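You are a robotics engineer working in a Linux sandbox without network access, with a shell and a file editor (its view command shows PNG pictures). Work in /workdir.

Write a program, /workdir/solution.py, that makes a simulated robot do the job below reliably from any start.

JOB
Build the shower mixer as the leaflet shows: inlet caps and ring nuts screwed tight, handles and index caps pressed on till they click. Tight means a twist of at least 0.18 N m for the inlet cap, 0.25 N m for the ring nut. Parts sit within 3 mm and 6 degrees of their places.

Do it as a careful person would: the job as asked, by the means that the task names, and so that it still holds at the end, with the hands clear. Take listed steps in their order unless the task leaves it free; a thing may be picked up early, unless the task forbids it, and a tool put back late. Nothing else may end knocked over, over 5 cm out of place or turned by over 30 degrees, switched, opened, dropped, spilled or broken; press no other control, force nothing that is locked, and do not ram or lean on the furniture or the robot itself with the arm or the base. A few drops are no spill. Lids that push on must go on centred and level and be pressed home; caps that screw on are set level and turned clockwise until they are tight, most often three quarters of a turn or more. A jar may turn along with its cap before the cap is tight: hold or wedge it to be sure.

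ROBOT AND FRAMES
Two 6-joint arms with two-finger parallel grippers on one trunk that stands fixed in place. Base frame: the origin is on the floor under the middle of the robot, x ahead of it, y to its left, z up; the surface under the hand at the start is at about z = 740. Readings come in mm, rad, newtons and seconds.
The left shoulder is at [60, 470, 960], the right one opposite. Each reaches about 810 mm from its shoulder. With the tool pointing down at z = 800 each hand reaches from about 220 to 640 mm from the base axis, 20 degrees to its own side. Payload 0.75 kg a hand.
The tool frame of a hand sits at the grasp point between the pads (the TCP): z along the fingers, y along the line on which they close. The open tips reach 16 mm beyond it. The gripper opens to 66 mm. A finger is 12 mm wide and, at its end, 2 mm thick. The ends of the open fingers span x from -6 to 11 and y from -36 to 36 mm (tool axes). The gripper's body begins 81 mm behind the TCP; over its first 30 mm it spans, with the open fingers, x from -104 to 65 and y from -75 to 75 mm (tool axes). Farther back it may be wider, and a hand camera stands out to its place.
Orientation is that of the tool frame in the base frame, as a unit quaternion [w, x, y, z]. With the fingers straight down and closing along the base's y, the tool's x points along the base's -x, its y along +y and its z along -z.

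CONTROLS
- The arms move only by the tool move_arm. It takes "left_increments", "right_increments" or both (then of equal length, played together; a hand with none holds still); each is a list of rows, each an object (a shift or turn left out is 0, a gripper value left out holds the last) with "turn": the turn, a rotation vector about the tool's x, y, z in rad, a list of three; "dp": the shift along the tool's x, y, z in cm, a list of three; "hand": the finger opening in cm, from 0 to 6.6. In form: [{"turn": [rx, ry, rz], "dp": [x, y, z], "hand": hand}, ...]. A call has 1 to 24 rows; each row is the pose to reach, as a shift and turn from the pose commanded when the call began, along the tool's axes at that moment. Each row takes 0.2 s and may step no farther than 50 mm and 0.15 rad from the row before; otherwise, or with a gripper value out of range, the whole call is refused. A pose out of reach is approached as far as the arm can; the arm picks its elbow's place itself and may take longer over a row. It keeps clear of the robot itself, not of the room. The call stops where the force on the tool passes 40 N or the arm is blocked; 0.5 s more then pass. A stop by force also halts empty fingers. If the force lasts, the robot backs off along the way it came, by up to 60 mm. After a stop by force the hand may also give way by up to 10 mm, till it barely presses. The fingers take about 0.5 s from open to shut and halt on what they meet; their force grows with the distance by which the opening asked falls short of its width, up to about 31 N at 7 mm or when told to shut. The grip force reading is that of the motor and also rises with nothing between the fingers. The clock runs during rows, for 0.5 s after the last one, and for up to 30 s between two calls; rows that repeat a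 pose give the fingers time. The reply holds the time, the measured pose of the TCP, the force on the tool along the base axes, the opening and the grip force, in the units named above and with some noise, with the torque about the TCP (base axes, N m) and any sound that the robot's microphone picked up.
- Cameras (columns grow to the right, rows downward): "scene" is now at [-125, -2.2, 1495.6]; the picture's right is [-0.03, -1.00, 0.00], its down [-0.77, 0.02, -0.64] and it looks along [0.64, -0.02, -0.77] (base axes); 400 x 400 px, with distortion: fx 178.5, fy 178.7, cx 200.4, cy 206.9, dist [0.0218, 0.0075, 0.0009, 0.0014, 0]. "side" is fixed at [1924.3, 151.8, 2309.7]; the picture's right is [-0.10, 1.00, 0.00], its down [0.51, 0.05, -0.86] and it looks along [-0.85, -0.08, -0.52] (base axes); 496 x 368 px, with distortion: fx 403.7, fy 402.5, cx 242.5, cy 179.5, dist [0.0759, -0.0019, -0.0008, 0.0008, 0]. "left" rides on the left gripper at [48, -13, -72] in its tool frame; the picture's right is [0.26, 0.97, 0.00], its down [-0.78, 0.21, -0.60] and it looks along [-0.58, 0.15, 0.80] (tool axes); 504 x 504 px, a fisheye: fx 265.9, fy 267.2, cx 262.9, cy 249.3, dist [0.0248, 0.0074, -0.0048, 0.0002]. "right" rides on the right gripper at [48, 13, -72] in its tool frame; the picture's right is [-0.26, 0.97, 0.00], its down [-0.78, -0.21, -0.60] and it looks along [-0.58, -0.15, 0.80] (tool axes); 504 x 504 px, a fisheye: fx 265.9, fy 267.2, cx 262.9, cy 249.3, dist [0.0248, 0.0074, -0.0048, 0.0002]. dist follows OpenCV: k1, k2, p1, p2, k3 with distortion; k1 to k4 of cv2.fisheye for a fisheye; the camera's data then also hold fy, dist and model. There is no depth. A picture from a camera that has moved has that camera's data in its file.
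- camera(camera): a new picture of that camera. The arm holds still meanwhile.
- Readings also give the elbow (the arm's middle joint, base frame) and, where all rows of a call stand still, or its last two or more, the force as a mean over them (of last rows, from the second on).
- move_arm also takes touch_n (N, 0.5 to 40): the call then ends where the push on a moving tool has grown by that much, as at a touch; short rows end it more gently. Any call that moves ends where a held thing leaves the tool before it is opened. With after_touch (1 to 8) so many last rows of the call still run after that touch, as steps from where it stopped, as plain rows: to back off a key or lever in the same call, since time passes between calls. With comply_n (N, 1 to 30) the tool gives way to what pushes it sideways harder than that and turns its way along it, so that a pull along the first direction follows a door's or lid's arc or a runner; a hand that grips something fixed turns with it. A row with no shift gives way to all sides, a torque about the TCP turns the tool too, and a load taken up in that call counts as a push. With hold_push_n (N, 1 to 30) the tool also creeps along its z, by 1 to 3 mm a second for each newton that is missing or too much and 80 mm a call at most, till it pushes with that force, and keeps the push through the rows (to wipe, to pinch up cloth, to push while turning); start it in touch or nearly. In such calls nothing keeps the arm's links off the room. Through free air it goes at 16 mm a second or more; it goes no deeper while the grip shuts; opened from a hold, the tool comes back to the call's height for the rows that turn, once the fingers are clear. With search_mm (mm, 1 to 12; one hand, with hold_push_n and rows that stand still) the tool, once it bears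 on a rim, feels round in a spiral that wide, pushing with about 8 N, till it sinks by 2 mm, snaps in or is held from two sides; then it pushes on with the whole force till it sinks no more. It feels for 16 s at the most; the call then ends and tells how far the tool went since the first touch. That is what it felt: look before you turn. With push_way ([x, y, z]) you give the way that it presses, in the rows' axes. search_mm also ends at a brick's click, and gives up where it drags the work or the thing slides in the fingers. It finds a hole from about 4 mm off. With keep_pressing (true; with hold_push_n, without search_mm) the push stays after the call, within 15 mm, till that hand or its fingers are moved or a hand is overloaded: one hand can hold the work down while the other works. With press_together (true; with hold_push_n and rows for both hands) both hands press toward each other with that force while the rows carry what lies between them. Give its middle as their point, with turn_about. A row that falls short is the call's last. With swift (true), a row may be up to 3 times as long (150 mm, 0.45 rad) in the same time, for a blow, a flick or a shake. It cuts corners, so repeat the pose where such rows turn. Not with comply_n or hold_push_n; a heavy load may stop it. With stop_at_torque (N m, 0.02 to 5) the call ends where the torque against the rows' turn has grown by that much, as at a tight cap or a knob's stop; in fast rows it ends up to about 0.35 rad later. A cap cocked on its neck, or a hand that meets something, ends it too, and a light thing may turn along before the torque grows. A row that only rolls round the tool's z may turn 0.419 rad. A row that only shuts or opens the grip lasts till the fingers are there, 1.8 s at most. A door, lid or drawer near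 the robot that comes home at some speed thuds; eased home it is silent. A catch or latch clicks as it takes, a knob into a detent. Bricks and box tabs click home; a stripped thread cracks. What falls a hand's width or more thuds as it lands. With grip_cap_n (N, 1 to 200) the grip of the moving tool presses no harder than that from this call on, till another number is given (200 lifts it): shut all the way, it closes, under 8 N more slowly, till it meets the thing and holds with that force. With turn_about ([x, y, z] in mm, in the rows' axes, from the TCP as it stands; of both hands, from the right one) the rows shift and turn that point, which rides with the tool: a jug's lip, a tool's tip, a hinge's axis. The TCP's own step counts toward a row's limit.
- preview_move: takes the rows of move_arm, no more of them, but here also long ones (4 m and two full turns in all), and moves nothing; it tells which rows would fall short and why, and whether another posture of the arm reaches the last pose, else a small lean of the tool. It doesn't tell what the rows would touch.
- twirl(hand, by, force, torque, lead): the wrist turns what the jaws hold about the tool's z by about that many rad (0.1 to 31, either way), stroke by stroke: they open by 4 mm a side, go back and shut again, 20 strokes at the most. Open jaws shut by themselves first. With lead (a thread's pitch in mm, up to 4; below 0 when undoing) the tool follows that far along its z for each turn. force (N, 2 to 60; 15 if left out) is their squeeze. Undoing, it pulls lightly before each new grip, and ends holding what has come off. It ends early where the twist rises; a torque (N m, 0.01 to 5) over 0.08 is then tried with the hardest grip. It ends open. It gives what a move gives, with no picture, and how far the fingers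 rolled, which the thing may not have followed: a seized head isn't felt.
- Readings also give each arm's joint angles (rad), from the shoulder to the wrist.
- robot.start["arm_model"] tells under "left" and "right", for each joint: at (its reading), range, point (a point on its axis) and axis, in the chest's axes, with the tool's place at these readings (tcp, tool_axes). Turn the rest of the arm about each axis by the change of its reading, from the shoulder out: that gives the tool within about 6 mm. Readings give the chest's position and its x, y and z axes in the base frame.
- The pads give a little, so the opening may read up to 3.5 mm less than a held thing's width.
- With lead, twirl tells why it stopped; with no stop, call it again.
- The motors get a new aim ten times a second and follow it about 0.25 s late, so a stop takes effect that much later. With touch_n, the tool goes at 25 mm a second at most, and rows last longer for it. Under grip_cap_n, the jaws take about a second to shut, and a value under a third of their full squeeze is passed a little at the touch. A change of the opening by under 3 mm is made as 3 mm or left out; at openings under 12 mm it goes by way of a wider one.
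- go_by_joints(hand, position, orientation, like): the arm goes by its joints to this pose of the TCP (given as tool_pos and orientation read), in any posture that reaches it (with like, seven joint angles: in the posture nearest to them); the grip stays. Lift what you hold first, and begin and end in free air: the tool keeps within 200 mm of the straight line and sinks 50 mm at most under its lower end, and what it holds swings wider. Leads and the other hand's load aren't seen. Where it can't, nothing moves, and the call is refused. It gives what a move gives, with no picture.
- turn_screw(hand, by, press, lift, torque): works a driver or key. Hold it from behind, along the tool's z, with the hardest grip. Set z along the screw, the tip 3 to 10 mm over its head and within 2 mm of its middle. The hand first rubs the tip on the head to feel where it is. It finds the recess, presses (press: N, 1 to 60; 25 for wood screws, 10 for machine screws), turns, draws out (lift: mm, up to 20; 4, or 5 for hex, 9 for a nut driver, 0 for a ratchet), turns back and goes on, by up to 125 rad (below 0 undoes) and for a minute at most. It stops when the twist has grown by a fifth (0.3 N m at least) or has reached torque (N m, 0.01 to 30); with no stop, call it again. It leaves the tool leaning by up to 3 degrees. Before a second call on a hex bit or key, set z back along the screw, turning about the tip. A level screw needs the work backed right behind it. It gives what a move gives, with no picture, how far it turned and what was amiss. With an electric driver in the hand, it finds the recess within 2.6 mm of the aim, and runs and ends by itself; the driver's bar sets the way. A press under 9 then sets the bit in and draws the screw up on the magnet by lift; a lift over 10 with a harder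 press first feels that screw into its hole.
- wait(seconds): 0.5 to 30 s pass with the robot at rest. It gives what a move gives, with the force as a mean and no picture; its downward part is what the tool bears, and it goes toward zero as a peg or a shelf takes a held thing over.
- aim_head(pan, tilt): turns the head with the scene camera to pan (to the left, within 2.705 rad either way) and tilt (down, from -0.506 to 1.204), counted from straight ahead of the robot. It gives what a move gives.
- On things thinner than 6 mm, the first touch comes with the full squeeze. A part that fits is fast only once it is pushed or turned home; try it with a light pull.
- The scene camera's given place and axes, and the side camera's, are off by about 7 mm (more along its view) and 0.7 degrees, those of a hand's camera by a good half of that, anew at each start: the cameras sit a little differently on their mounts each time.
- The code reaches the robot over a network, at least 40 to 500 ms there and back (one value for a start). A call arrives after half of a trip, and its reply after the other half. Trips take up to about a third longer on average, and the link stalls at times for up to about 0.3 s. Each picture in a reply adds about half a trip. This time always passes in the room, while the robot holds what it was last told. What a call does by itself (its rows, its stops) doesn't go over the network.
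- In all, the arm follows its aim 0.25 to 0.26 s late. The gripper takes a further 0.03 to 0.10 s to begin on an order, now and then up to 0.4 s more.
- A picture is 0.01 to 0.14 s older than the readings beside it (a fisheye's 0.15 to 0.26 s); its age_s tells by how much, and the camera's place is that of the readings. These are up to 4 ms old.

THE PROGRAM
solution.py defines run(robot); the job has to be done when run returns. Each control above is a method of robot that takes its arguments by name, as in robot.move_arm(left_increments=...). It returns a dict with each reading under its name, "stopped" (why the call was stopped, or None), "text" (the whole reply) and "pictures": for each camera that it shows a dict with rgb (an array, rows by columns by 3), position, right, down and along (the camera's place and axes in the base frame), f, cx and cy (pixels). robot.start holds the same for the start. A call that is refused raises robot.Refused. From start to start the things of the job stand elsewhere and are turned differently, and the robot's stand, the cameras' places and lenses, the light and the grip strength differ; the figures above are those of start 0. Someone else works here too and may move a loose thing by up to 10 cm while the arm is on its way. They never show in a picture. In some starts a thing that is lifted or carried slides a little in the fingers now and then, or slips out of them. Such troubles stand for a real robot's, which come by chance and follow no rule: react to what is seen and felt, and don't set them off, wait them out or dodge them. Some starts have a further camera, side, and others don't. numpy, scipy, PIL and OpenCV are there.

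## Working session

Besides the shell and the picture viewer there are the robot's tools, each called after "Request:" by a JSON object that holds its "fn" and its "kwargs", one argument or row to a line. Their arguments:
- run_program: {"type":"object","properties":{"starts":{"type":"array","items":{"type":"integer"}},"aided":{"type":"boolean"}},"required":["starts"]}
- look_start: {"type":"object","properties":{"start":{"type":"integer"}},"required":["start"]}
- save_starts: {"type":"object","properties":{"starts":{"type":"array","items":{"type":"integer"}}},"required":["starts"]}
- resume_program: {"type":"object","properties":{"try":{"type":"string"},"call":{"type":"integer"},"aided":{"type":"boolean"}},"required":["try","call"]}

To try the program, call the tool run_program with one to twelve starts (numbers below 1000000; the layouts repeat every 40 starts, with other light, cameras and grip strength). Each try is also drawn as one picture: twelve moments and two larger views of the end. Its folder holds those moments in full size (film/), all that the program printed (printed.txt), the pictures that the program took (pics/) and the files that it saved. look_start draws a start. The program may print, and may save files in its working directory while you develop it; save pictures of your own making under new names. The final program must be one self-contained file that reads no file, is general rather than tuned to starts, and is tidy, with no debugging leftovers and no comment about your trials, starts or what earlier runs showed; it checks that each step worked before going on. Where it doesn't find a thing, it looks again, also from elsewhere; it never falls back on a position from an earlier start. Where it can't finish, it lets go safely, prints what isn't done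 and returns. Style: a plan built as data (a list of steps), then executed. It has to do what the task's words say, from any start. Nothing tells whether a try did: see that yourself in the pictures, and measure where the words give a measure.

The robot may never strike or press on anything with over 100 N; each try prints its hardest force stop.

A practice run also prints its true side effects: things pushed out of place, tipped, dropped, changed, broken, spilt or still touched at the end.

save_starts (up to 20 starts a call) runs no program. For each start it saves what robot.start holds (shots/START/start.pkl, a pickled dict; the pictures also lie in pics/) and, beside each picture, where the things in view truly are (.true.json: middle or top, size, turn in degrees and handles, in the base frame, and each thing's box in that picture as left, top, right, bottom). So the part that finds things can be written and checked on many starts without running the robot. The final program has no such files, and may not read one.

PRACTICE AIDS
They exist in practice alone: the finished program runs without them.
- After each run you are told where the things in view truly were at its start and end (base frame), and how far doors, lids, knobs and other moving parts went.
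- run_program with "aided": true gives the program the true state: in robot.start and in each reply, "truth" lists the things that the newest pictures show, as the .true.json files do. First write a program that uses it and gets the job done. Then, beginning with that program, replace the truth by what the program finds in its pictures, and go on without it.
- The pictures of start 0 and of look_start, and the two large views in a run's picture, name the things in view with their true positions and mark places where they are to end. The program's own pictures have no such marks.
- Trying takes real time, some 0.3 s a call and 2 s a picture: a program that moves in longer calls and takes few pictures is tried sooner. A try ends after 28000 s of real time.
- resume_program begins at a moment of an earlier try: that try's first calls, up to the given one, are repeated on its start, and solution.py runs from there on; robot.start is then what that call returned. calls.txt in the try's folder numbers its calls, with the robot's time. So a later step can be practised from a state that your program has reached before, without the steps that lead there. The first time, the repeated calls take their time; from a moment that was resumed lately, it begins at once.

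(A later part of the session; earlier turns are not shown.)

```bash
cd /workdir; cat src/g_job.py
```

```text
# ---------------------------------------------------------------- the job

WORK_SPOT = np.array([303.0, 8.0, TABLE])
SPARE_SPOTS = {"left": np.array([320.0, 240.0, TABLE]), "right": np.array([315.0, -215.0, TABLE])}
LOOKOUTS = [(540, 300, 0.1), (690, 290, 0.4), (600, 450, 0.2), (570, 120, 0.2), (360, 270, 0), (350, 50, 0)]
TRAVEL = TABLE + 125
Seat = namedtuple("Seat", "evidence height")


def carrying(held, foot, heading, lean=(0, 0, 0)):
    """The tool's pose that holds a part with its foot at a point, upright but for a lean."""
    R = rot(EZ * heading) @ DOWN
    R = rot(lean) @ turn_between(R @ held[:3, 2], EZ) @ R
    return pose(R, foot - R @ held[:3, 3])


def heading_for(arm, name, held, foot, yaw):
    """The tool's heading for standing a held part at a point. The plate has to lie along a yaw; with a
    round part the hand swings aside as far as it must for the wrist to stay well bent."""
    heading = arm.bearing(foot)
    if name == PLATE:
        return heading + wrap(2 * (yaw - yaw_of(carrying(held, foot, heading) @ held))) / 2
    for swing in -arm.way * np.arange(0, 1.35, 0.1):
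        q = arm.joints_for(carrying(held, foot, heading + swing))
        if q is not None and q[4] > 0.33 and abs(q[3]) < 1.4:
            break
    return heading + swing


class Job:
    """What is known of the mixer and its parts, and the skills that build it.

    Each arm keeps its own idea of where the body stands, as its own camera shows it."""

    def __init__(self, robot):
        self.arms = {side: Arm(robot, side) for side in ("left", "right")}
        self.body = {}
        self.built = []
        self.parts = {side: [] for side in self.arms}
        self.surveyed = set()
        self.landmarks = []
        self.load = None
        self.delivered = False
        self.after_mishap = False

    @property
    def assembly(self):
        shape = BODY
        for step in self.built:
            shape = shape.joined(KINDS[step.part].shape, np.array([*step.at, JOINS[step.part].home]))
        return shape

    @property
    def top(self):
        return max([TOWER_TOP] + [JOINS[step.part].home + KINDS[step.part].height for step in self.built])

    # getting about

    def hanging(self, arm):
        """How far the fingertips, or what they hold, reach below the tool's point."""
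        return 18.0 if self.load is None else max(18.0, -(arm.tool[:3, :3] @ self.load[1][:3, 3])[2] + 5)

    def rise(self, arm, height=TRAVEL, step=25.0):
        """Straight up till everything in the hand is above a height."""
        up = height + self.hanging(arm) - arm.tool[2, 3]
        if up > 4:
            arm.go(moved(arm.tool, EZ * min(up, 12)), moved(arm.tool, EZ * up), step=step)
        arm.resync()

    def travel(self, arm, goal, hand=None):
        """Up, across and down to a pose; near goals are approached directly."""
        if norm((goal - arm.tool)[:2, 3]) < 25:
            return arm.go(goal, hand=hand)
        level = TRAVEL + self.hanging(arm)
        corners = [moved(T, EZ * (level - T[2, 3])) for T in (arm.tool, goal) if T[2, 3] < level]
        arm.go(*corners, goal, hand=hand, step=35)

    def park(self, arm):
        self.travel(arm, pose(DOWN, (300, arm.way * 340, 960)), OPEN)

    def take_turn(self, side):
        """The arm of this side, with the other one out of its way."""
        for arm in self.arms.values():
            arm.resync()
            if arm.side != side and norm(arm.tool[:3, 3] - (300, arm.way * 340, 960)) > 40:
                self.park(arm)
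        return self.arms[side]

    # the body

    def find_body(self, arm):
        """Look for the bare body from one place after another."""
        for x, y, heading in ((380, 110, -0.6), (470, 130, -0.5), (400, 30, -0.9), (310, 90, -0.9), (430, 220, -0.2)):
            self.travel(arm, pose(rot(EZ * arm.way * heading) @ DOWN, (x, arm.way * y, 930)), OPEN)
            view = arm.look()
            fit = search_body(view) if arm.white is not None or arm.find_fingers(view) else None
            if fit:
                return upright(view.pose @ fit.pose)
        raise Trouble("the mixer body is nowhere to be seen")

    def calibrate(self, arm, body):
        """Look at the bare body from several sides to learn how far the arm's readings are off."""
        arm.forget_body(body)
        good = 0
        for swing, back, lean in [(0, 130, 0), (1.1, 120, 0), (0.3, 100, 0.35), (-1.1, 120, 0.1), (-0.3, 90, 0)] * 3:
            p = np.r_[body[:2, 3], TABLE + 35]
            near = arm.stretch(arm.over(p, 0, back, math.inf)) < 590
            self.travel(arm, arm.over(p, swing * (1 if near else 0.6), back, 575, lean))
            view = arm.look()
            fit = search_body(view)
            if fit is None:
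                body = self.find_body(arm)
                continue
            if arm.calibrate(view, fit) > 40:
                arm.forget_body(view.pose @ fit.pose)
            else:
                good += 1
            body = upright(view.pose @ fit.pose)
            if good == 5:
                log(arm.side, 'cal', fit.support, body[:3, 3], np.degrees(arm.state[:6]))  # DEV
                self.body[arm.side] = body
                return body
        raise Trouble(f"the {arm.side} hand's pictures of the body do not agree")

    def drag_body(self, arm, body, x):
        """Pull the body toward the work spot by the wall of the tower at x; returns its new pose."""
        top = apply(body, (x, 0, TOWER_TOP))
        grasp, wall = arm.over(top, 0, 0, 570), 14.6 if x < 0 else 13.6
        wall = min((wall * way * grasp[:3, 1] for way in (-1, 1)),
                   key=lambda w: abs(np.cross(top + w - body[:3, 3], WORK_SPOT - body[:3, 3])[2]))
        inward = grasp[:3, 0] * [1, 1, 0] * 4.5 * math.hypot(*grasp[:2, 2])
        grasp = pose(grasp[:3, :3], top + wall - EZ * 9 - inward) @ pose(None, -TIPS)
        self.travel(arm, moved(grasp, EZ * 40), 22)
        view = arm.look()
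        fit = follow_body(view, BODY, body)
        shift = apply(view.pose @ fit.pose, (x, 0, TOWER_TOP)) - top
        log('   drag shift', shift, fit.support)  # DEV
        if fit.support > 0.4 and norm(shift) < 15:
            grasp = moved(grasp, shift)
            arm.go(moved(grasp, EZ * 14))
            arm.settle(moved(grasp, EZ * 14), 1.2, 2, tries=8)
            arm.push(grasp, step=6)
            log('   drag down', between(arm.tool, grasp)[:3], arm.force)  # DEV
            if between(arm.tool, grasp)[2] > -6:
                arm.shut()
                log('   drag gap', arm.gap)  # DEV
                way = (WORK_SPOT - body[:3, 3]) * [1, 1, 0]
                if arm.gap < 12:
                    arm.push(*(moved(grasp, way * [k, k * k, 0] + unit(way) * 24) for k in (0.5, 1)), step=12)
            arm.release(18)
            self.rise(arm, TABLE + 80, 8)
        self.travel(arm, arm.over(WORK_SPOT + EZ * 35, 0, 130, 575), OPEN)
        view = arm.look()
        fit = search_body(view)
        return upright(view.pose @ fit.pose) if fit else self.find_body(arm)

    def draw_near(self, step, attempt):
        """Bring the body to where both hands can work on it straight from above."""
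        arm = self.take_turn("left")
        body = self.find_body(arm)
        if body[1, 3] < -10:
            arm = self.take_turn("right")
            body = self.find_body(arm)
        body = self.calibrate(arm, body)
        for _ in range(4):
            log('body at', body[:3, 3], truth_of('mixer body'))  # DEV
            if norm((WORK_SPOT - body[:3, 3])[:2]) < 24:
                break
            x = min((-TOWER_X, TOWER_X), key=lambda x: norm(apply(body, (x, 0, 0)) - arm.shoulder))
            body = self.drag_body(arm, body, x)
        if norm((WORK_SPOT - body[:3, 3])[:2]) > 40:
            raise Trouble("the mixer body does not come within reach")
        for side in sorted(self.arms, key=lambda side: side != arm.side):
            other = self.take_turn(side)
            self.calibrate(other, body if other is arm else self.find_body(other))

    def track_body(self, arm, view):
        """Bring this arm's idea of the body's pose up to date; tells whether the picture shows it."""
        shape, body = self.assembly, self.body[arm.side]
        fit = follow_body(view, shape, body)
        log('      body fit', fit.support, fit.count, between(body, view.pose @ fit.pose)[[0, 1, 2, 5]] * [1, 1, 1, 57]); show('body', shape, fit)  # DEV
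        if fit.support > 0.27:
            self.body[arm.side] = upright(view.pose @ fit.pose, (0, 0, 50))
        return fit.support > 0.27

    def regain_body(self, arm):
        """Look from farther off for a body that is no longer where it was."""
        body = self.body[arm.side]
        for swing in (0, 0.6, -0.6):
            self.travel(arm, arm.over(body[:3, 3] + EZ * 35, swing, 170, 575))
            view = arm.look()
            fit = best_fit(refits(view, self.assembly, body, np.arange(-90, 91, 60.0), 0.6))
            if fit and fit.support > 0.33:
                self.body[arm.side] = upright(view.pose @ fit.pose)
                return
        raise Trouble("the mixer body is nowhere to be seen")

    # finding and taking parts

    def survey(self, arm):
        """Note the loose parts that the hand's camera shows."""
        view = arm.look()
        wanted = {step.part for step in PLAN[1:] if step not in self.built and KINDS[step.part].side == arm.side}
        seen = [s for s in spot_parts(view, sorted(wanted), self.after_mishap)
                if (np.abs(apply(inv(self.body[arm.side]), s.pose[:3, 3])[:2]) > (92, 70)).any()]
        log('      sees', *(f"{s.name} {s.score:.2f} {s.pose[:2, 3].round()}" for s in seen if s.score > 0.05))  # DEV
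        self.parts[arm.side] = apart(seen + [s._replace(score=0.85 * s.score) for s in self.parts[arm.side]])
        self.landmarks += [s.pose[:3, 3] for s in seen if s.score > 0.2 and s.name != STRAINER]
        return view, seen

    def forget(self, arm, at, within):
        self.parts[arm.side] = [s for s in self.parts[arm.side] if norm(s.pose[:3, 3] - at) > within]

    def plausible(self, sighting):
        """Parts stand among the others or on the way to the body; elsewhere the hand could meet furniture."""
        at = sighting.pose[:3, 3]
        on_the_way = at[0] > 240 and norm(at - WORK_SPOT) < 260
        return sighting.score > 0.02 and (on_the_way or any(norm(at - p) < 150 for p in self.landmarks))

    def look_out(self, arm, x, y, lean):
        self.travel(arm, arm.over(np.array([x, arm.way * y, TABLE]), 0, 170, 540, lean), OPEN)
        self.survey(arm)

    def examine(self, arm, sighting):
        """A close look at a sighted part: the picture and the part as it shows there, or None. Glare can
        hide a part, so one that was sighted plainly is looked for from other sides too."""
        name, at = sighting.name, sighting.pose[:3, 3]
        for swing in (0, 0.9, -0.9) if sighting.score > 0.15 else (0,):
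            goal = arm.over(at + EZ * KINDS[name].height, swing, 80 if name == PLATE else 55, lean=0.15)
            if arm.joints_for(goal) is None:
                continue
            self.travel(arm, moved(goal, EZ * max(0, TRAY + 90 - goal[2, 3])), OPEN)
            self.forget(arm, at, 20)
            view, seen = self.survey(arm)
            for s in seen:
                if s.name == name and norm(s.pose[:3, 3] - at) < 30 and s.score > 0.06:
                    return view, s
        self.parts[arm.side] = [s for s in self.parts[arm.side] if s.name != name or norm(s.pose[:3, 3] - at) > 30]
        return None

    def locate(self, arm, name):
        """Find a part of this kind and hover over it: the picture and the sighting."""
        if arm.side not in self.surveyed:
            self.surveyed.add(arm.side)
            for spot in LOOKOUTS[:2]:
                self.look_out(arm, *spot)
        for spot in LOOKOUTS + [None]:
            for _ in range(2):
                likely = [s for s in self.parts[arm.side] if s.name == name and self.plausible(s)]
                found = self.examine(arm, likely[0]) if likely else None
                if found:
                    return found
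            if spot:
                self.look_out(arm, *spot)
        raise Trouble(f"no {name} is to be seen")

    def plan_grasp(self, arm, name, part, attempt, by_web):
        """The tool's pose and opening for taking a part: clear of its neighbours, leaning where the reach asks."""
        kind = KINDS[name]
        point = apply(part, (0, 0, kind.hold + 1.5 * by_web))
        if name == PLATE:
            swing = wrap(2 * (yaw_of(part) + by_web * math.pi / 2 - arm.bearing(point))) / 2
            lean = -math.asin(part[:3, 2] @ direction(arm.bearing(point) + swing)) / 2
            R = arm.over(point, swing, 0, 575 if by_web else math.inf, lean)[:3, :3]
            R = turn_between(direction(yaw_of(part)), part[:3, 0]) @ R
            return pose(R, point) @ pose(None, -TIPS), 53 if by_web else OPEN
        gap = min(OPEN, max(kind.width + 15, 2 * kind.radius + 8))
        others = [s for s in self.parts[arm.side] if norm(s.pose[:3, 3] - part[:3, 3]) > 15 and s.score > 0.02]
        reach = REACH if arm.stretch(arm.over(point, 0, 0, math.inf, 0.4)) < REACH else 575
        options = []
        for swing in np.arange(-1.2, 1.3, 0.2):
            T = arm.over(point, swing, 0, reach, 0.12 if arm.side == "left" else 0.28) @ pose(None, -TIPS)
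            T = moved(T, EZ * 4.7 * abs(T[2, 0]))
            if arm.joints_for(T) is not None:
                crowding = max(0, 7 - finger_clearance(T, gap, others))
                options.append((crowding + abs(swing - (0, 0.8, -0.8)[attempt % 3]) + 10 * (1 + T[2, 2]), T))
        if not options:
            raise Trouble(f"the {name} is out of reach")
        return min(options, key=lambda pair: pair[0])[1], gap

    def grasp(self, arm, name, view, part, attempt=0, by_web=False):
        """Take the part that this picture shows near a pose, lift it and check that it is held."""
        kind = KINDS[name]
        prior = loose([4, 4, 2.5], [0.003, 0.003, 0.04 if name == PLATE else 0.001])
        fit = view.fit(kind.shape, inv(view.pose) @ part, prior, (2, 1.5, 1, 1))
        part = levelled(view.pose @ fit.pose)
        log('   part fit', fit.support, part[:3, 3]); show(name, kind.shape, fit)  # DEV
        grasp, gap = self.plan_grasp(arm, name, part, attempt, by_web)
        above = EZ * (kind.height - kind.hold + 12)
        arm.go(moved(grasp, above + EZ * 12), moved(grasp, above), step=15, hand=gap)
        view = arm.look()
        prior = np.linalg.inv(np.linalg.inv(fit.info + prior) + np.linalg.inv(loose([1.5, 1.5, 0.5], 0.003)))
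        fit = view.fit(kind.shape, inv(view.pose) @ part, prior, (5, 3, 2, 1.5, 1, 1))
        log('   part fit', fit.support, (view.pose @ fit.pose - part)[:3, 3], 'lean', math.acos(-grasp[2, 2]), 'swing', wrap(yaw_of(grasp) - math.pi - arm.bearing(grasp[:3, 3]))); show(name, kind.shape, fit)  # DEV
< truncated lines 297-322 >
...tep=20)
        self.check_hold(arm)

    def check_hold(self, arm, margin=0.0):
        """A picture of the part in the hand, and whether it plainly shows how the part sits there now.
        The part counts as having slid only if that explains the picture better by a margin."""
        name, held, gap = self.load
        if arm.gap < gap - 8:
            self.load = None
            raise Trouble(f"the {name} has slipped out of the fingers")
        view, shape = arm.look(), KINDS[name].shape
        known = view.fit(shape, inv(arm.mount) @ held, loose(0.1, 0.002), (1,))
        fit = fit_held(view, arm.mount, name, held)
        log('      held fit', fit.support, known.support, twist(inv(held) @ arm.mount @ fit.pose) * [1, 1, 1, 57, 57, 57], arm.gap)  # DEV
        if fit.support > max(0.33, known.support + margin):
            self.load = name, arm.mount @ fit.pose, gap
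        view.in_front = [(shape, inv(arm.mount) @ self.load[1])]
        show(name, shape, fit._replace(pose=view.in_front[0][1]))  # DEV
        return view, fit.support > 0.33

    def set_down(self, arm):
        """Stand the part in the hand on a free spot of the table and let go of it."""
        name, held, _ = self.load
        spot = SPARE_SPOTS[arm.side]
        heading = heading_for(arm, name, held, spot, math.pi / 2)
        self.travel(arm, carrying(held, spot + EZ * 15, heading))
        self.lower(arm, lambda z: carrying(held, spot + EZ * z, heading), spot, 5, -1)
        self.parts[arm.side].insert(0, Sighting(1.0, name, upright(arm.tool @ held)))
        self.delivered = False
        self.let_go(arm)

    def let_go(self, arm):
        name, held, gap = self.load
        self.load = None
        arm.release(gap + 14)
        self.rise(arm, (arm.tool @ held)[2, 3] + KINDS[name].height + 8, 8)

    def fetch(self, arm, name, attempt):
        """Take a part from wherever it stands. The plate is too far off to be held across its width
        at once: it is first brought near by the web between its holes."""
        self.after_mishap = attempt > 0
        view, sighting = self.locate(arm, name)
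        if name == PLATE and (norm(sighting.pose[:3, 3] - SPARE_SPOTS[arm.side]) > 60 or sighting.pose[2, 2] < 0.998):
            self.grasp(arm, name, view, sighting.pose, by_web=True)
            self.set_down(arm)
            view, sighting = self.locate(arm, name)
        self.grasp(arm, name, view, sighting.pose, attempt)

    # putting parts on

    def lower(self, arm, at, origin, z, goal):
        """Let the held part down in stages, through the poses at(z), till it is at the goal or stays
        behind; heights count from origin. Returns the height that it got to."""
        while True:
            z = max(z - 6, goal - 6)
            arm.push(at(z), turn=0.05)
            reached = (arm.tool @ self.load[1])[2, 3] - origin[2]
            log('      lower', z, (arm.tool @ self.load[1])[:3, 3] - origin, arm.force)  # DEV
            if reached < goal + 1 or reached > z + 6 or z <= goal - 6:
                return reached

    def aim_at(self, arm, step, z):
        """The point at a height over a step's place, and the heading of the tool that brings the part there."""
        body = self.body[arm.side]
        seat = apply(body, (*step.at, JOINS[step.part].rest))
        return apply(body, (*step.at, z)), heading_for(arm, step.part, self.load[1], seat, yaw_of(body))

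    def line_up(self, arm, step):
        """Bring the held part over its place. It is looked at against the bare table on the way, and
        then together with the body from two heights."""
        rim = JOINS[step.part].rim
        for aside in ((70, 125), (20, 160)):
            porch = self.body[arm.side][:3, 3] + (aside[0], arm.way * aside[1], TRAVEL - TABLE)
            self.travel(arm, carrying(self.load[1], porch, self.aim_at(arm, step, rim)[1]))
            if self.check_hold(arm)[1]:
                break
        else:
            raise Trouble(f"the {step.part} does not sit in the fingers as it should")
        self.delivered = True
        for z in (max(rim + 16, self.top + 8), rim + 8):
            for _ in range(3):
                self.travel(arm, carrying(self.load[1], *self.aim_at(arm, step, z)))
                before = self.body[arm.side]
                if not self.track_body(arm, self.check_hold(arm, 0.15)[0]):
                    self.regain_body(arm)
                elif norm(apply(before, (*step.at, 0)) - apply(self.body[arm.side], (*step.at, 0))) < 8:
                    break
            else:
                raise Trouble("the mixer body does not show clearly")

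    def mate(self, arm, step, attempt):
        """Set the part on tilted, slide it till its low edge catches, right it and let it down. One that
        is down already is only half righted, or it would tip the other way. Tells whether it went on."""
        join, held = JOINS[step.part], self.load[1]
        rim, heading = self.aim_at(arm, step, join.rim)
        low = -direction(heading)
        if step.part == PLATE:
            low = np.cross(EZ, low)
            low *= np.sign(low @ (arm.shoulder - rim))
        axis = np.cross(EZ, low)
        aim, slide = rim + axis * (0, 0, 1, -1, 0)[attempt], join.slide * (1 + 0.15 * attempt)

        def at(z, along=0.0, tilt=0.0):
            return carrying(held, aim + EZ * z + low * along, heading, axis * tilt)

        def reached():
            foot = (arm.tool @ held)[:3, 3] - aim
            return np.sign(slide) * foot @ low, foot[2]

        start = at(join.radius * join.tilt + 2.5, -slide, join.tilt)
        arm.go(moved(start, EZ * 5), step=3)
        arm.go(start, step=2.5)
        arm.settle(start, 0.9, 1.5, 0.02, 0.008 if step.part == PLATE else 0.08, held[:3, 3])
        arm.push(at(-2.5, -slide, join.tilt), at(-6, slide, join.tilt), step=1.3)
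        log('   mate', (arm.tool @ held)[:3, 3] - rim, arm.force, 'q34', arm.q[3:5] * 100, 'swing', wrap(heading - arm.bearing(rim)))  # DEV
        way, rest = np.sign(slide), join.rest - join.rim
        caught, depth = reached()
        righted = at(-8, way * min(1, caught - 0.5), join.tilt / 2) if depth < rest + 1.5 else at(-8, way)
        arm.push(righted, step=1.5, turn=0.025)
        along, depth = reached()
        log('   mate', (arm.tool @ held)[:3, 3] - rim, arm.force)  # DEV
        if rest + 1 < depth < -1:
            depth = self.lower(arm, at, rim, -8, rest)
        slid_over = along > caught + 1.2 and depth > -3 and slide < 0
        if depth < max(rest + 1.5, rest / 2) and not slid_over:
            return True
        peek(arm, step)  # DEV
        arm.push(at(10), step=4)
        return False

    def view_seat(self, arm, step, swing):
        """Look at a step's place from one side, and fit its part there at any height."""
        kind, join = KINDS[step.part], JOINS[step.part]
        for _ in range(2):
            point = apply(self.body[arm.side], (*step.at, max(self.top, join.rim + kind.height) + 10))
            self.travel(arm, arm.over(point, swing, 16, 570 if swing else REACH, 0.15), OPEN)
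            view = arm.look()
            view.in_front = [(kind.shape, inv(view.pose) @ self.body[arm.side] @ flat_pose(*step.at, join.rest))]
            if self.track_body(arm, view):
                break
            self.regain_body(arm)
        body = inv(view.pose) @ self.body[arm.side]
        view.in_front = [(self.assembly, body)] if step.part != PLATE else []
        prior = loose([0.5, 0.5, 3], [0.01, 0.01, 0.003])
        fits = [view.fit(kind.shape, body @ flat_pose(*step.at, z), prior, (3, 2, 1.2, 1))
                for z in np.arange(join.home, join.rim + 3, 3)]
        fit = max(fits, key=lambda f: f.support * math.sqrt(f.count))
        at = (inv(body) @ fit.pose)[:3, 3]
        evidence = fit.support + 0.3 * colour_gain(view, self.body[arm.side], self.assembly, step.part, at)
        log('   height', at[2], evidence, fit.count, [round(f.support, 2) for f in fits], relation(step)); show(step.part, kind.shape, fit)  # DEV
        return Seat(evidence, at[2])

    def inspect(self, arm, step, most):
        """How a step's part sits on its place, or None if it is not there. Unless it plainly sits no
        higher than this, it is looked at from other sides too."""
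        seats = []
        for swing in (0, 0.8, -0.8):
            seats.append(self.view_seat(arm, step, swing))
            if seats[-1].evidence > 0.45 and seats[-1].height <= most:
                return seats[-1]
        best = max(seats, key=lambda seat: seat.evidence)
        return best if best.evidence > 0.4 else None

    def confirm(self, arm, step, most):
        seat = self.inspect(arm, step, most)
        if seat is None:
            raise Trouble(f"the {step.part} does not sit on its place")
        if seat.height > most:
            raise Trouble(f"the {step.part} sits too high")

    def retake(self, arm, step, height):
        """Take a part that sits high or askew on its place back into the hand."""
        kind = KINDS[step.part]
        part = self.body[arm.side] @ flat_pose(*step.at, height)
        grasp, gap = self.plan_grasp(arm, step.part, part, 0, False)
        above = EZ * (kind.height - kind.hold + 16)
        self.delivered = False
        self.travel(arm, moved(grasp, above), gap + 6)
        self.close_on(arm, step.part, part, grasp, above)
        self.delivered = True
        self.lift(arm)

    def put_on(self, step, attempt):
        """Fetch a part and put it on its place, unless it is there already; returns its arm."""
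        arm, join = self.take_turn(KINDS[step.part].side), JOINS[step.part]
        if self.delivered:
            seat = self.inspect(arm, step, join.rest + 4)
            if seat and seat.height <= join.rest + 4:
                return arm
            self.retake(arm, step, seat.height if seat else join.rest + 1)
        else:
            self.fetch(arm, step.part, attempt)
        arm.clicked = False
        for again in range(5):
            self.line_up(arm, step)
            if self.mate(arm, step, again):
                self.let_go(arm)
                self.confirm(arm, step, join.rest + 4)
                return arm
        raise Trouble(f"the {step.part} does not go on")

    def screw_on(self, step, attempt):
        """Put a part on its thread and turn it clockwise, stroke by stroke, till it stops. It is then
        pulled tight in further grips, in each of which the fingers slip round it."""
        arm, kind, join = self.put_on(step, attempt), KINDS[step.part], JOINS[step.part]
        wrench = Wrench(arm, step.part, apply(self.body[arm.side], (*step.at, join.home + 4.5)))
        wrench.come_down()
        twists, free = [], True
        for _ in range(16):
            if free:
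                free = wrench.stroke()
                continue
            twists.append(wrench.strain())
            peek(arm, step)  # DEV
            if twists[-1] < 0.17:
                twists, free = [], True
            elif len(twists) > (1 if max(twists) > join.twist + 0.1 else 3):
                break
        log('   twists', *twists)  # DEV
        self.rise(arm, TABLE + max(join.home + kind.height, self.top) + 10, 8)
        if max(twists, default=0) < join.twist + 0.03:
            raise Trouble(f"the {step.part} does not get tight")
        self.confirm(arm, step, join.home + 2.5)

    def press_on(self, step, attempt):
        """Put a part on and press it firmly with the shut fingertips till it has clicked."""
        arm, kind, join = self.put_on(step, attempt), KINDS[step.part], JOINS[step.part]
        touch = arm.over(apply(self.body[arm.side], (*step.at, join.rest + kind.height))) @ pose(None, -TIPS)
        arm.go(moved(touch, EZ * 12), hand=0)
        arm.go(moved(touch, EZ * 4), step=4)
        arm.settle(moved(touch, EZ * 4), 1.2, 2)
        drift = np.zeros(3)
        for depth in range(8, 50, 4):
            path = arm.route([moved(touch, drift - EZ * depth)], 8, 0.1)
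            pressed = path is not None and arm.follow(path[:1] + path[-1:])
            drift += 0.6 * between(arm.tool, touch)[:3] * [1, 1, 0]
            log('      press', depth, between(touch, arm.tool)[:3], arm.force, arm.clicked)  # DEV
            if not pressed or arm.force[2] > (24 if arm.clicked else 34):
                break
        arm.push(moved(touch, EZ * 15), step=8)
        arm.resync()
        if not arm.clicked:
            raise Trouble(f"the {step.part} does not click")
        self.confirm(arm, step, join.home + 2.5)

    def recover(self):
        """Free the hands after a mishap: stand down what is held, open and rise."""
        for arm in self.arms.values():
            if self.load and KINDS[self.load[0]].side == arm.side:
                if arm.gap > 5:
                    self.rise(arm)
                    self.set_down(arm)
                self.load = None
            if arm.tool[2, 3] < TRAVEL:
                arm.release(arm.gap + 14)
            self.rise(arm, step=12)


# ---------------------------------------------------------------- the plan

Step = namedtuple("Step", "skill part at")
NECKS, HOT, COLD = [(0, -NECK_Y), (0, NECK_Y)], (-TOWER_X, 0), (TOWER_X, 0)
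PLAN = [
    Step(Job.draw_near, "mixer body", None),
    *(Step(Job.put_on, STRAINER, at) for at in NECKS),
    *(Step(Job.screw_on, "inlet cap", at) for at in NECKS),
    Step(Job.put_on, "red cartridge", HOT),
    Step(Job.put_on, "blue cartridge", COLD),
    *(Step(Job.screw_on, "ring nut", at) for at in (HOT, COLD)),
    *(Step(Job.put_on, "chrome sleeve", at) for at in (HOT, COLD)),
    Step(Job.put_on, PLATE, (0, 0)),
    Step(Job.press_on, "red handle", HOT),
    Step(Job.press_on, "blue handle", COLD),
    Step(Job.press_on, "red index cap", HOT),
    Step(Job.press_on, "blue index cap", COLD),
]


def carry_out(job, step, mishaps):
    """Try a step a few times; tells whether it got done."""
    job.delivered = False
    for attempt in range(6):
        try:
            step.skill(job, step, attempt)
            return True
        except mishaps as trouble:
            print(f"{step.part}: {trouble}")
            log('TROUBLE', trouble, relation(step))  # DEV
        try:
            job.recover()
        except mishaps as trouble:
            print(f"while freeing the hands: {trouble}")
            log('TROUBLE in recover', trouble)  # DEV
    return False


def run(robot):
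    job, mishaps = Job(robot), (Trouble, robot.Refused)
    left = list(PLAN)
    job, left = dev_begin(job, left)  # DEV
    while left and carry_out(job, left[0], mishaps):
        step = left.pop(0)
        if step.at:
            job.built.append(step)
        dev_step(job, step, left)  # DEV
    for arm in job.arms.values():
        try:
            job.park(arm)
        except mishaps as trouble:
            print(f"while clearing the hands: {trouble}")
    print("Not done: " + ", ".join(step.part for step in left) if left else "The mixer is built.")
```

```bash
cd /workdir; sed -n 294,325p src/g_job.py; cat src/d_models.py
```

```text
        prior = np.linalg.inv(np.linalg.inv(fit.info + prior) + np.linalg.inv(loose([1.5, 1.5, 0.5], 0.003)))
        fit = view.fit(kind.shape, inv(view.pose) @ part, prior, (5, 3, 2, 1.5, 1, 1))
        log('   part fit', fit.support, (view.pose @ fit.pose - part)[:3, 3], 'lean', math.acos(-grasp[2, 2]), 'swing', wrap(yaw_of(grasp) - math.pi - arm.bearing(grasp[:3, 3]))); show(name, kind.shape, fit)  # DEV
        if fit.support < 0.3:
            raise Trouble(f"the {name} is no longer where it was")
        now = levelled(view.pose @ fit.pose)
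        self.close_on(arm, name, now, now @ inv(part) @ grasp, above, (36, 48) if by_web else None)
        self.lift(arm)

    def close_on(self, arm, name, part, grasp, above, gaps=None):
        """Come down from above a grasp pose and shut the fingers on a part."""
        least, most = gaps or KINDS[name].width + np.array([-3.5, 2])
        spin = 0.02 if name == PLATE else 0.08
        arm.settle(moved(grasp, above), 1.5 if name == PLATE else 2.5, 4, 0.03, spin, tries=6)
        arm.push(moved(grasp, EZ * 1.5), step=6)
        if between(arm.tool, grasp)[2] < -6:
            raise Trouble(f"the fingers do not get down beside the {name}")
        arm.settle(grasp, 1.2, 1.0, 0.025, spin, tries=10)
        held = inv(arm.tool) @ part
        held[1, 3] = 0
        arm.shut()
        self.forget(arm, part[:3, 3], 20)
        log('   gap', arm.gap)  # DEV
        if not least < arm.gap < most:
            raise Trouble(f"the fingers did not close on the {name}")
        self.load = name, held, arm.gap

    def lift(self, arm):
        self.rise(arm, step=20)
        self.check_hold(arm)

    def check_hold(self, arm, margin=0.0):


# ---------------------------------------------------------------- the things of the job

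TABLE, TRAY = 740.0, 744.0
TOWER_X, TOWER_TOP, NECK_Y, NECK_TOP = 42.0, 58.0, 47.0, 40.15


def body_shape():
    """Origin under the middle of the base plate, x from the red tower to the blue one."""
    s = Shape()
    s.block((-87.5, -63.6, 0), (87.5, 63.6, 6.2), GREY, 0, 0.6, 0.6, 0)
    s.block((-66, -21.9, 3), (66, 21.9, 34.05), BRASS, 3, 0.7, 0, 0)
    s.block((-14.1, -60.7, 3), (14.1, 60.7, 29.8), BRASS, 3, 0.7, 0, 0)
    s.blocks.append((66, -8, 10, 82, 8, 26, BRASS))
    for way, stuff, bore in ((-1, RED, 12.9), (1, BLUE, 10.95)):
        s.patch(*sorted((way * 35.4, way * 61.25)), -40, -28.1, 6.2, stuff, 1.0)
        at = (way * TOWER_X, 0)
        s.rod(at, 24.35, 31, 37.15, BRASS, 0.4, top=0.7, sides=0, foot=0.5)
        s.rod(at, 16.3, 37.15, TOWER_TOP, BRASS, 0.8, top=0.01, foot=0, seam=0.5)
        s.hole(at, bore, TOWER_TOP, 0.5, BRASS, 1.0)
        at = (0, way * NECK_Y)
        s.rod(at, 10.1, 29.8, NECK_TOP, BRASS, 0.8, top=0.01, foot=0, seam=0.3)
        s.hole(at, 7.0, NECK_TOP, 0.5, BRASS, 1.0)
        s.blocks.append((-10, min(way * 60, way * 77), 6, 10, max(way * 60, way * 77), 26, BRASS))
    return s


def turned(*rods, hole=None):
    """A round part, origin under its foot: rods as (radius, top, stuff, options) from the foot up."""
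    s, z = Shape(), 0.0
    for radius, top, stuff, options in rods:
        s.rod((0, 0), radius, z, top, stuff, **options)
        z = top
    if hole:
        s.hole((0, 0), hole, z, 0.2, rods[-1][2], 1.0)
    return s


def cartridge_shape(radius, spindle, metal, colour):
    return turned((radius, 20, metal, dict(top=0.6)), (radius, 28.1, colour, dict(top=0, foot=0)),
                  (radius, 28.2, metal, dict(top=0.6, foot=0)), (6.95, 42.8, colour, dict(fillet=0.3, top=0.2)),
                  (spindle, 60.3, BRASS, dict(fillet=0.3, top=0.3, foot=0.7)))


def handle_shape(colour):
    return turned((20, 18.6, CHROME, dict(top=0, sides=0.3, foot=0.3)), (20, 25.4, colour, dict(fillet=1, top=0.1)),
                  (8, 30.3, CHROME, dict(fillet=0.5, top=0.3, sides=0.3, foot=0.1)))


def plate_shape():
    s = Shape()
    s.block((-76, -29, 0), (76, 29, 10), CHROME, 0, 1.0, 1.0, 0.2)
    for way in (-1, 1):
        s.hole((way * TOWER_X, 0), 23.2, 10, 0, CHROME, 1.0)
        s.windows.append((way * TOWER_X, 0, 23.2))
    return s


def hole_shape():
    s = Shape()
    s.hole((0, 0), 23.2, 10, 0, CHROME, 1.0)
    return s


BODY, PLATE_HOLE = body_shape(), hole_shape()
MESH = turned((6.5, 22, GREY, dict(fillet=0.2, top=1)))
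CAP = turned((13.8, 20.2, BRASS, dict(fillet=0.4, top=0.4)))
NUT = turned((19.2, 15.8, BRASS, dict(fillet=0.4, top=0.4)), hole=7.5)
SLEEVE = turned((25, 16, CHROME, dict(fillet=0.4, top=1, sides=0.3, foot=0.3)),
                (22.5, 36, CHROME, dict(fillet=0.4, top=1, sides=0.3, foot=0, seam=0.6)), hole=20.2)
STRAINER, PLATE = "mesh strainer", "cover plate"

# The fingers hold a part where it is width wide, with their tips at the height hold above its foot.
# chance is the match that its shape also finds where something else stands.
Kind = namedtuple("Kind", "shape radius height width hold chance side")
KINDS = {
    STRAINER: Kind(MESH, 6.5, 22, 13, 14.5, 0.68, "left"),
    "inlet cap": Kind(CAP, 14, 20.2, 27.6, 7, 0.6, "left"),
    "red cartridge": Kind(cartridge_shape(12.5, 4.8, BRASS, RED), 12.5, 60.3, 14, 34.5, 0.48, "left"),
    "blue cartridge": Kind(cartridge_shape(10.6, 3.8, GREY, BLUE), 10.6, 60.3, 14, 34.5, 0.43, "left"),
    "ring nut": Kind(NUT, 19.5, 15.8, 38.4, 5.5, 0.48, "left"),
    "chrome sleeve": Kind(SLEEVE, 25, 36, 45, 22, 0.55, "right"),
    PLATE: Kind(plate_shape(), 29, 10, 58, 3, 0.55, "right"),
    "red handle": Kind(handle_shape(RED), 20, 30.3, 40, 10, 0.5, "right"),
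    "blue handle": Kind(handle_shape(BLUE), 20, 30.3, 40, 10, 0.5, "right"),
    "red index cap": Kind(turned((12, 10.6, RED, dict(fillet=1, top=0.2))), 12, 10.6, 24, 3.5, 0.55, "right"),
    "blue index cap": Kind(turned((12, 10.6, BLUE, dict(fillet=1, top=0.2))), 12, 10.6, 24, 3.5, 0.55, "right"),
}

# How a part goes on: the heights of its foot where it meets the rim, where it comes to rest and where
# it is home; the radius of the fit; the tilt with which it is set on and how far it then slides toward
# its low side (pegs) or away from it (sockets); the twist that makes it tight.
Join = namedtuple("Join", "rim rest home radius tilt slide twist", defaults=[0.0])
JOINS = {
    STRAINER: Join(NECK_TOP, 28, 28, 6.5, 0.14, 2.5),
    "inlet cap": Join(NECK_TOP, 37, 33, 10, 0.12, -2.5, 0.18),
    "red cartridge": Join(TOWER_TOP, 30, 30, 12.5, 0.11, 2.5),
    "blue cartridge": Join(TOWER_TOP, 30, 30, 10.6, 0.11, 2.5),
    "ring nut": Join(TOWER_TOP, 51, 47, 16.5, 0.07, -1.5, 0.25),
    "chrome sleeve": Join(63, 36.5, 36.5, 20, 0.09, -2.5),
    PLATE: Join(72.5, 52.5, 52.5, 23, 0.08, -2.5),
    "red handle": Join(90.3, 74.5, 73.5, 4.5, 0.2, -2),
    "blue handle": Join(90.3, 74.5, 73.5, 4.5, 0.2, -2),
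    "red index cap": Join(103.8, 100, 99, 8, 0.12, -2),
    "blue index cap": Join(103.8, 100, 99, 8, 0.12, -2),
}

# A finger, in tool axes with y counted outward from its tip: three straight edges that show
# against the table, each with its outward direction, and the corners of its three convex pieces.
FINGER_EDGES = [((6.4, 0, 16), (-0.2, 0, 16), (0, -1, 1)),
                ((-2.3, 0.2, 14), (-24.9, 6.43, -48), (-1, -1, 0)),
                ((8.5, 3.3, 13.7), (17.34, 22.0, -30), (1, 1, 0.5))]
FINGER_PIECES = [[(7.8, 0, 16), (-1.6, 0, 16), (8, 2.35, 16), (19, 5.7, -38.8), (19, 25.8, -38.8), (-27, 7.2, -54)],
                 [(x, y, z) for x, z in ((19, -38.8), (24.7, -44), (27.3, -48.7), (27, -53), (24.4, -56.5), (18, -60))
                  for y in (7.3, 27.2)] + [(-25, 7.6, -57)],
                 [(x, y, z) for x in (18.5, -20) for y in (8, 27.2) for z in (-58, -80)]]


def finger_shape(gap, eye):
    s = Shape()
    for way in (-1, 1):
        for edge in FINGER_EDGES:
            a, b, out = np.array(edge) * [1, way, 1]
            a, b = a + EY * way * gap / 2, b + EY * way * gap / 2
            s.line(a, b, unit(eye - a), unit(out), 0, DARK, 1, 1, 3, 1.5)
    return s


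def finger_mask(view, mount, gap):
    """The pixels of a hand's picture that its own fingers and palm cover."""
    mask = np.zeros(view.blind.shape, np.uint8)
    steps = np.linspace(0, 1, 9)[:, None]
    for way in (-1, 1):
        for piece in FINGER_PIECES:
            corners = apply(inv(mount), (np.array(piece) + EY * gap / 2) * [1, way, 1])
            for face in ConvexHull(corners).simplices:
                rim = np.vstack([corners[face[k - 1]] * (1 - steps) + corners[face[k]] * steps for k in range(3)])
                cv2.fillPoly(mask, [np.rint(view.project(rim)).astype(np.int32)], 1)
    mask[int(view.c[1] + 0.55 * view.f[1]):] = 1
    return cv2.dilate(mask, cv2.getStructuringElement(cv2.MORPH_ELLIPSE, (5, 5)))


def finger_clearance(T, gap, sightings):
    """How near the fingers, opened to a gap at a pose, come to any of these parts."""
    tip, root = np.array(FINGER_PIECES[0]).reshape(2, 3, 3)
    points = np.vstack([np.linspace(a, b, 12) for a in tip for b in root] + FINGER_PIECES[1:]) + EY * gap / 2
    points = apply(T, np.vstack([points, points * [1, -1, 1]]))
    nearest = 50.0
    for s in sightings:
        low = points[points[:, 2] < s.pose[2, 3] + KINDS[s.name].height + 6]
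        for *centre, radius in footprint(s):
            nearest = (norm(low[:, :2] - centre) - radius).min(initial=nearest)
    return nearest
```

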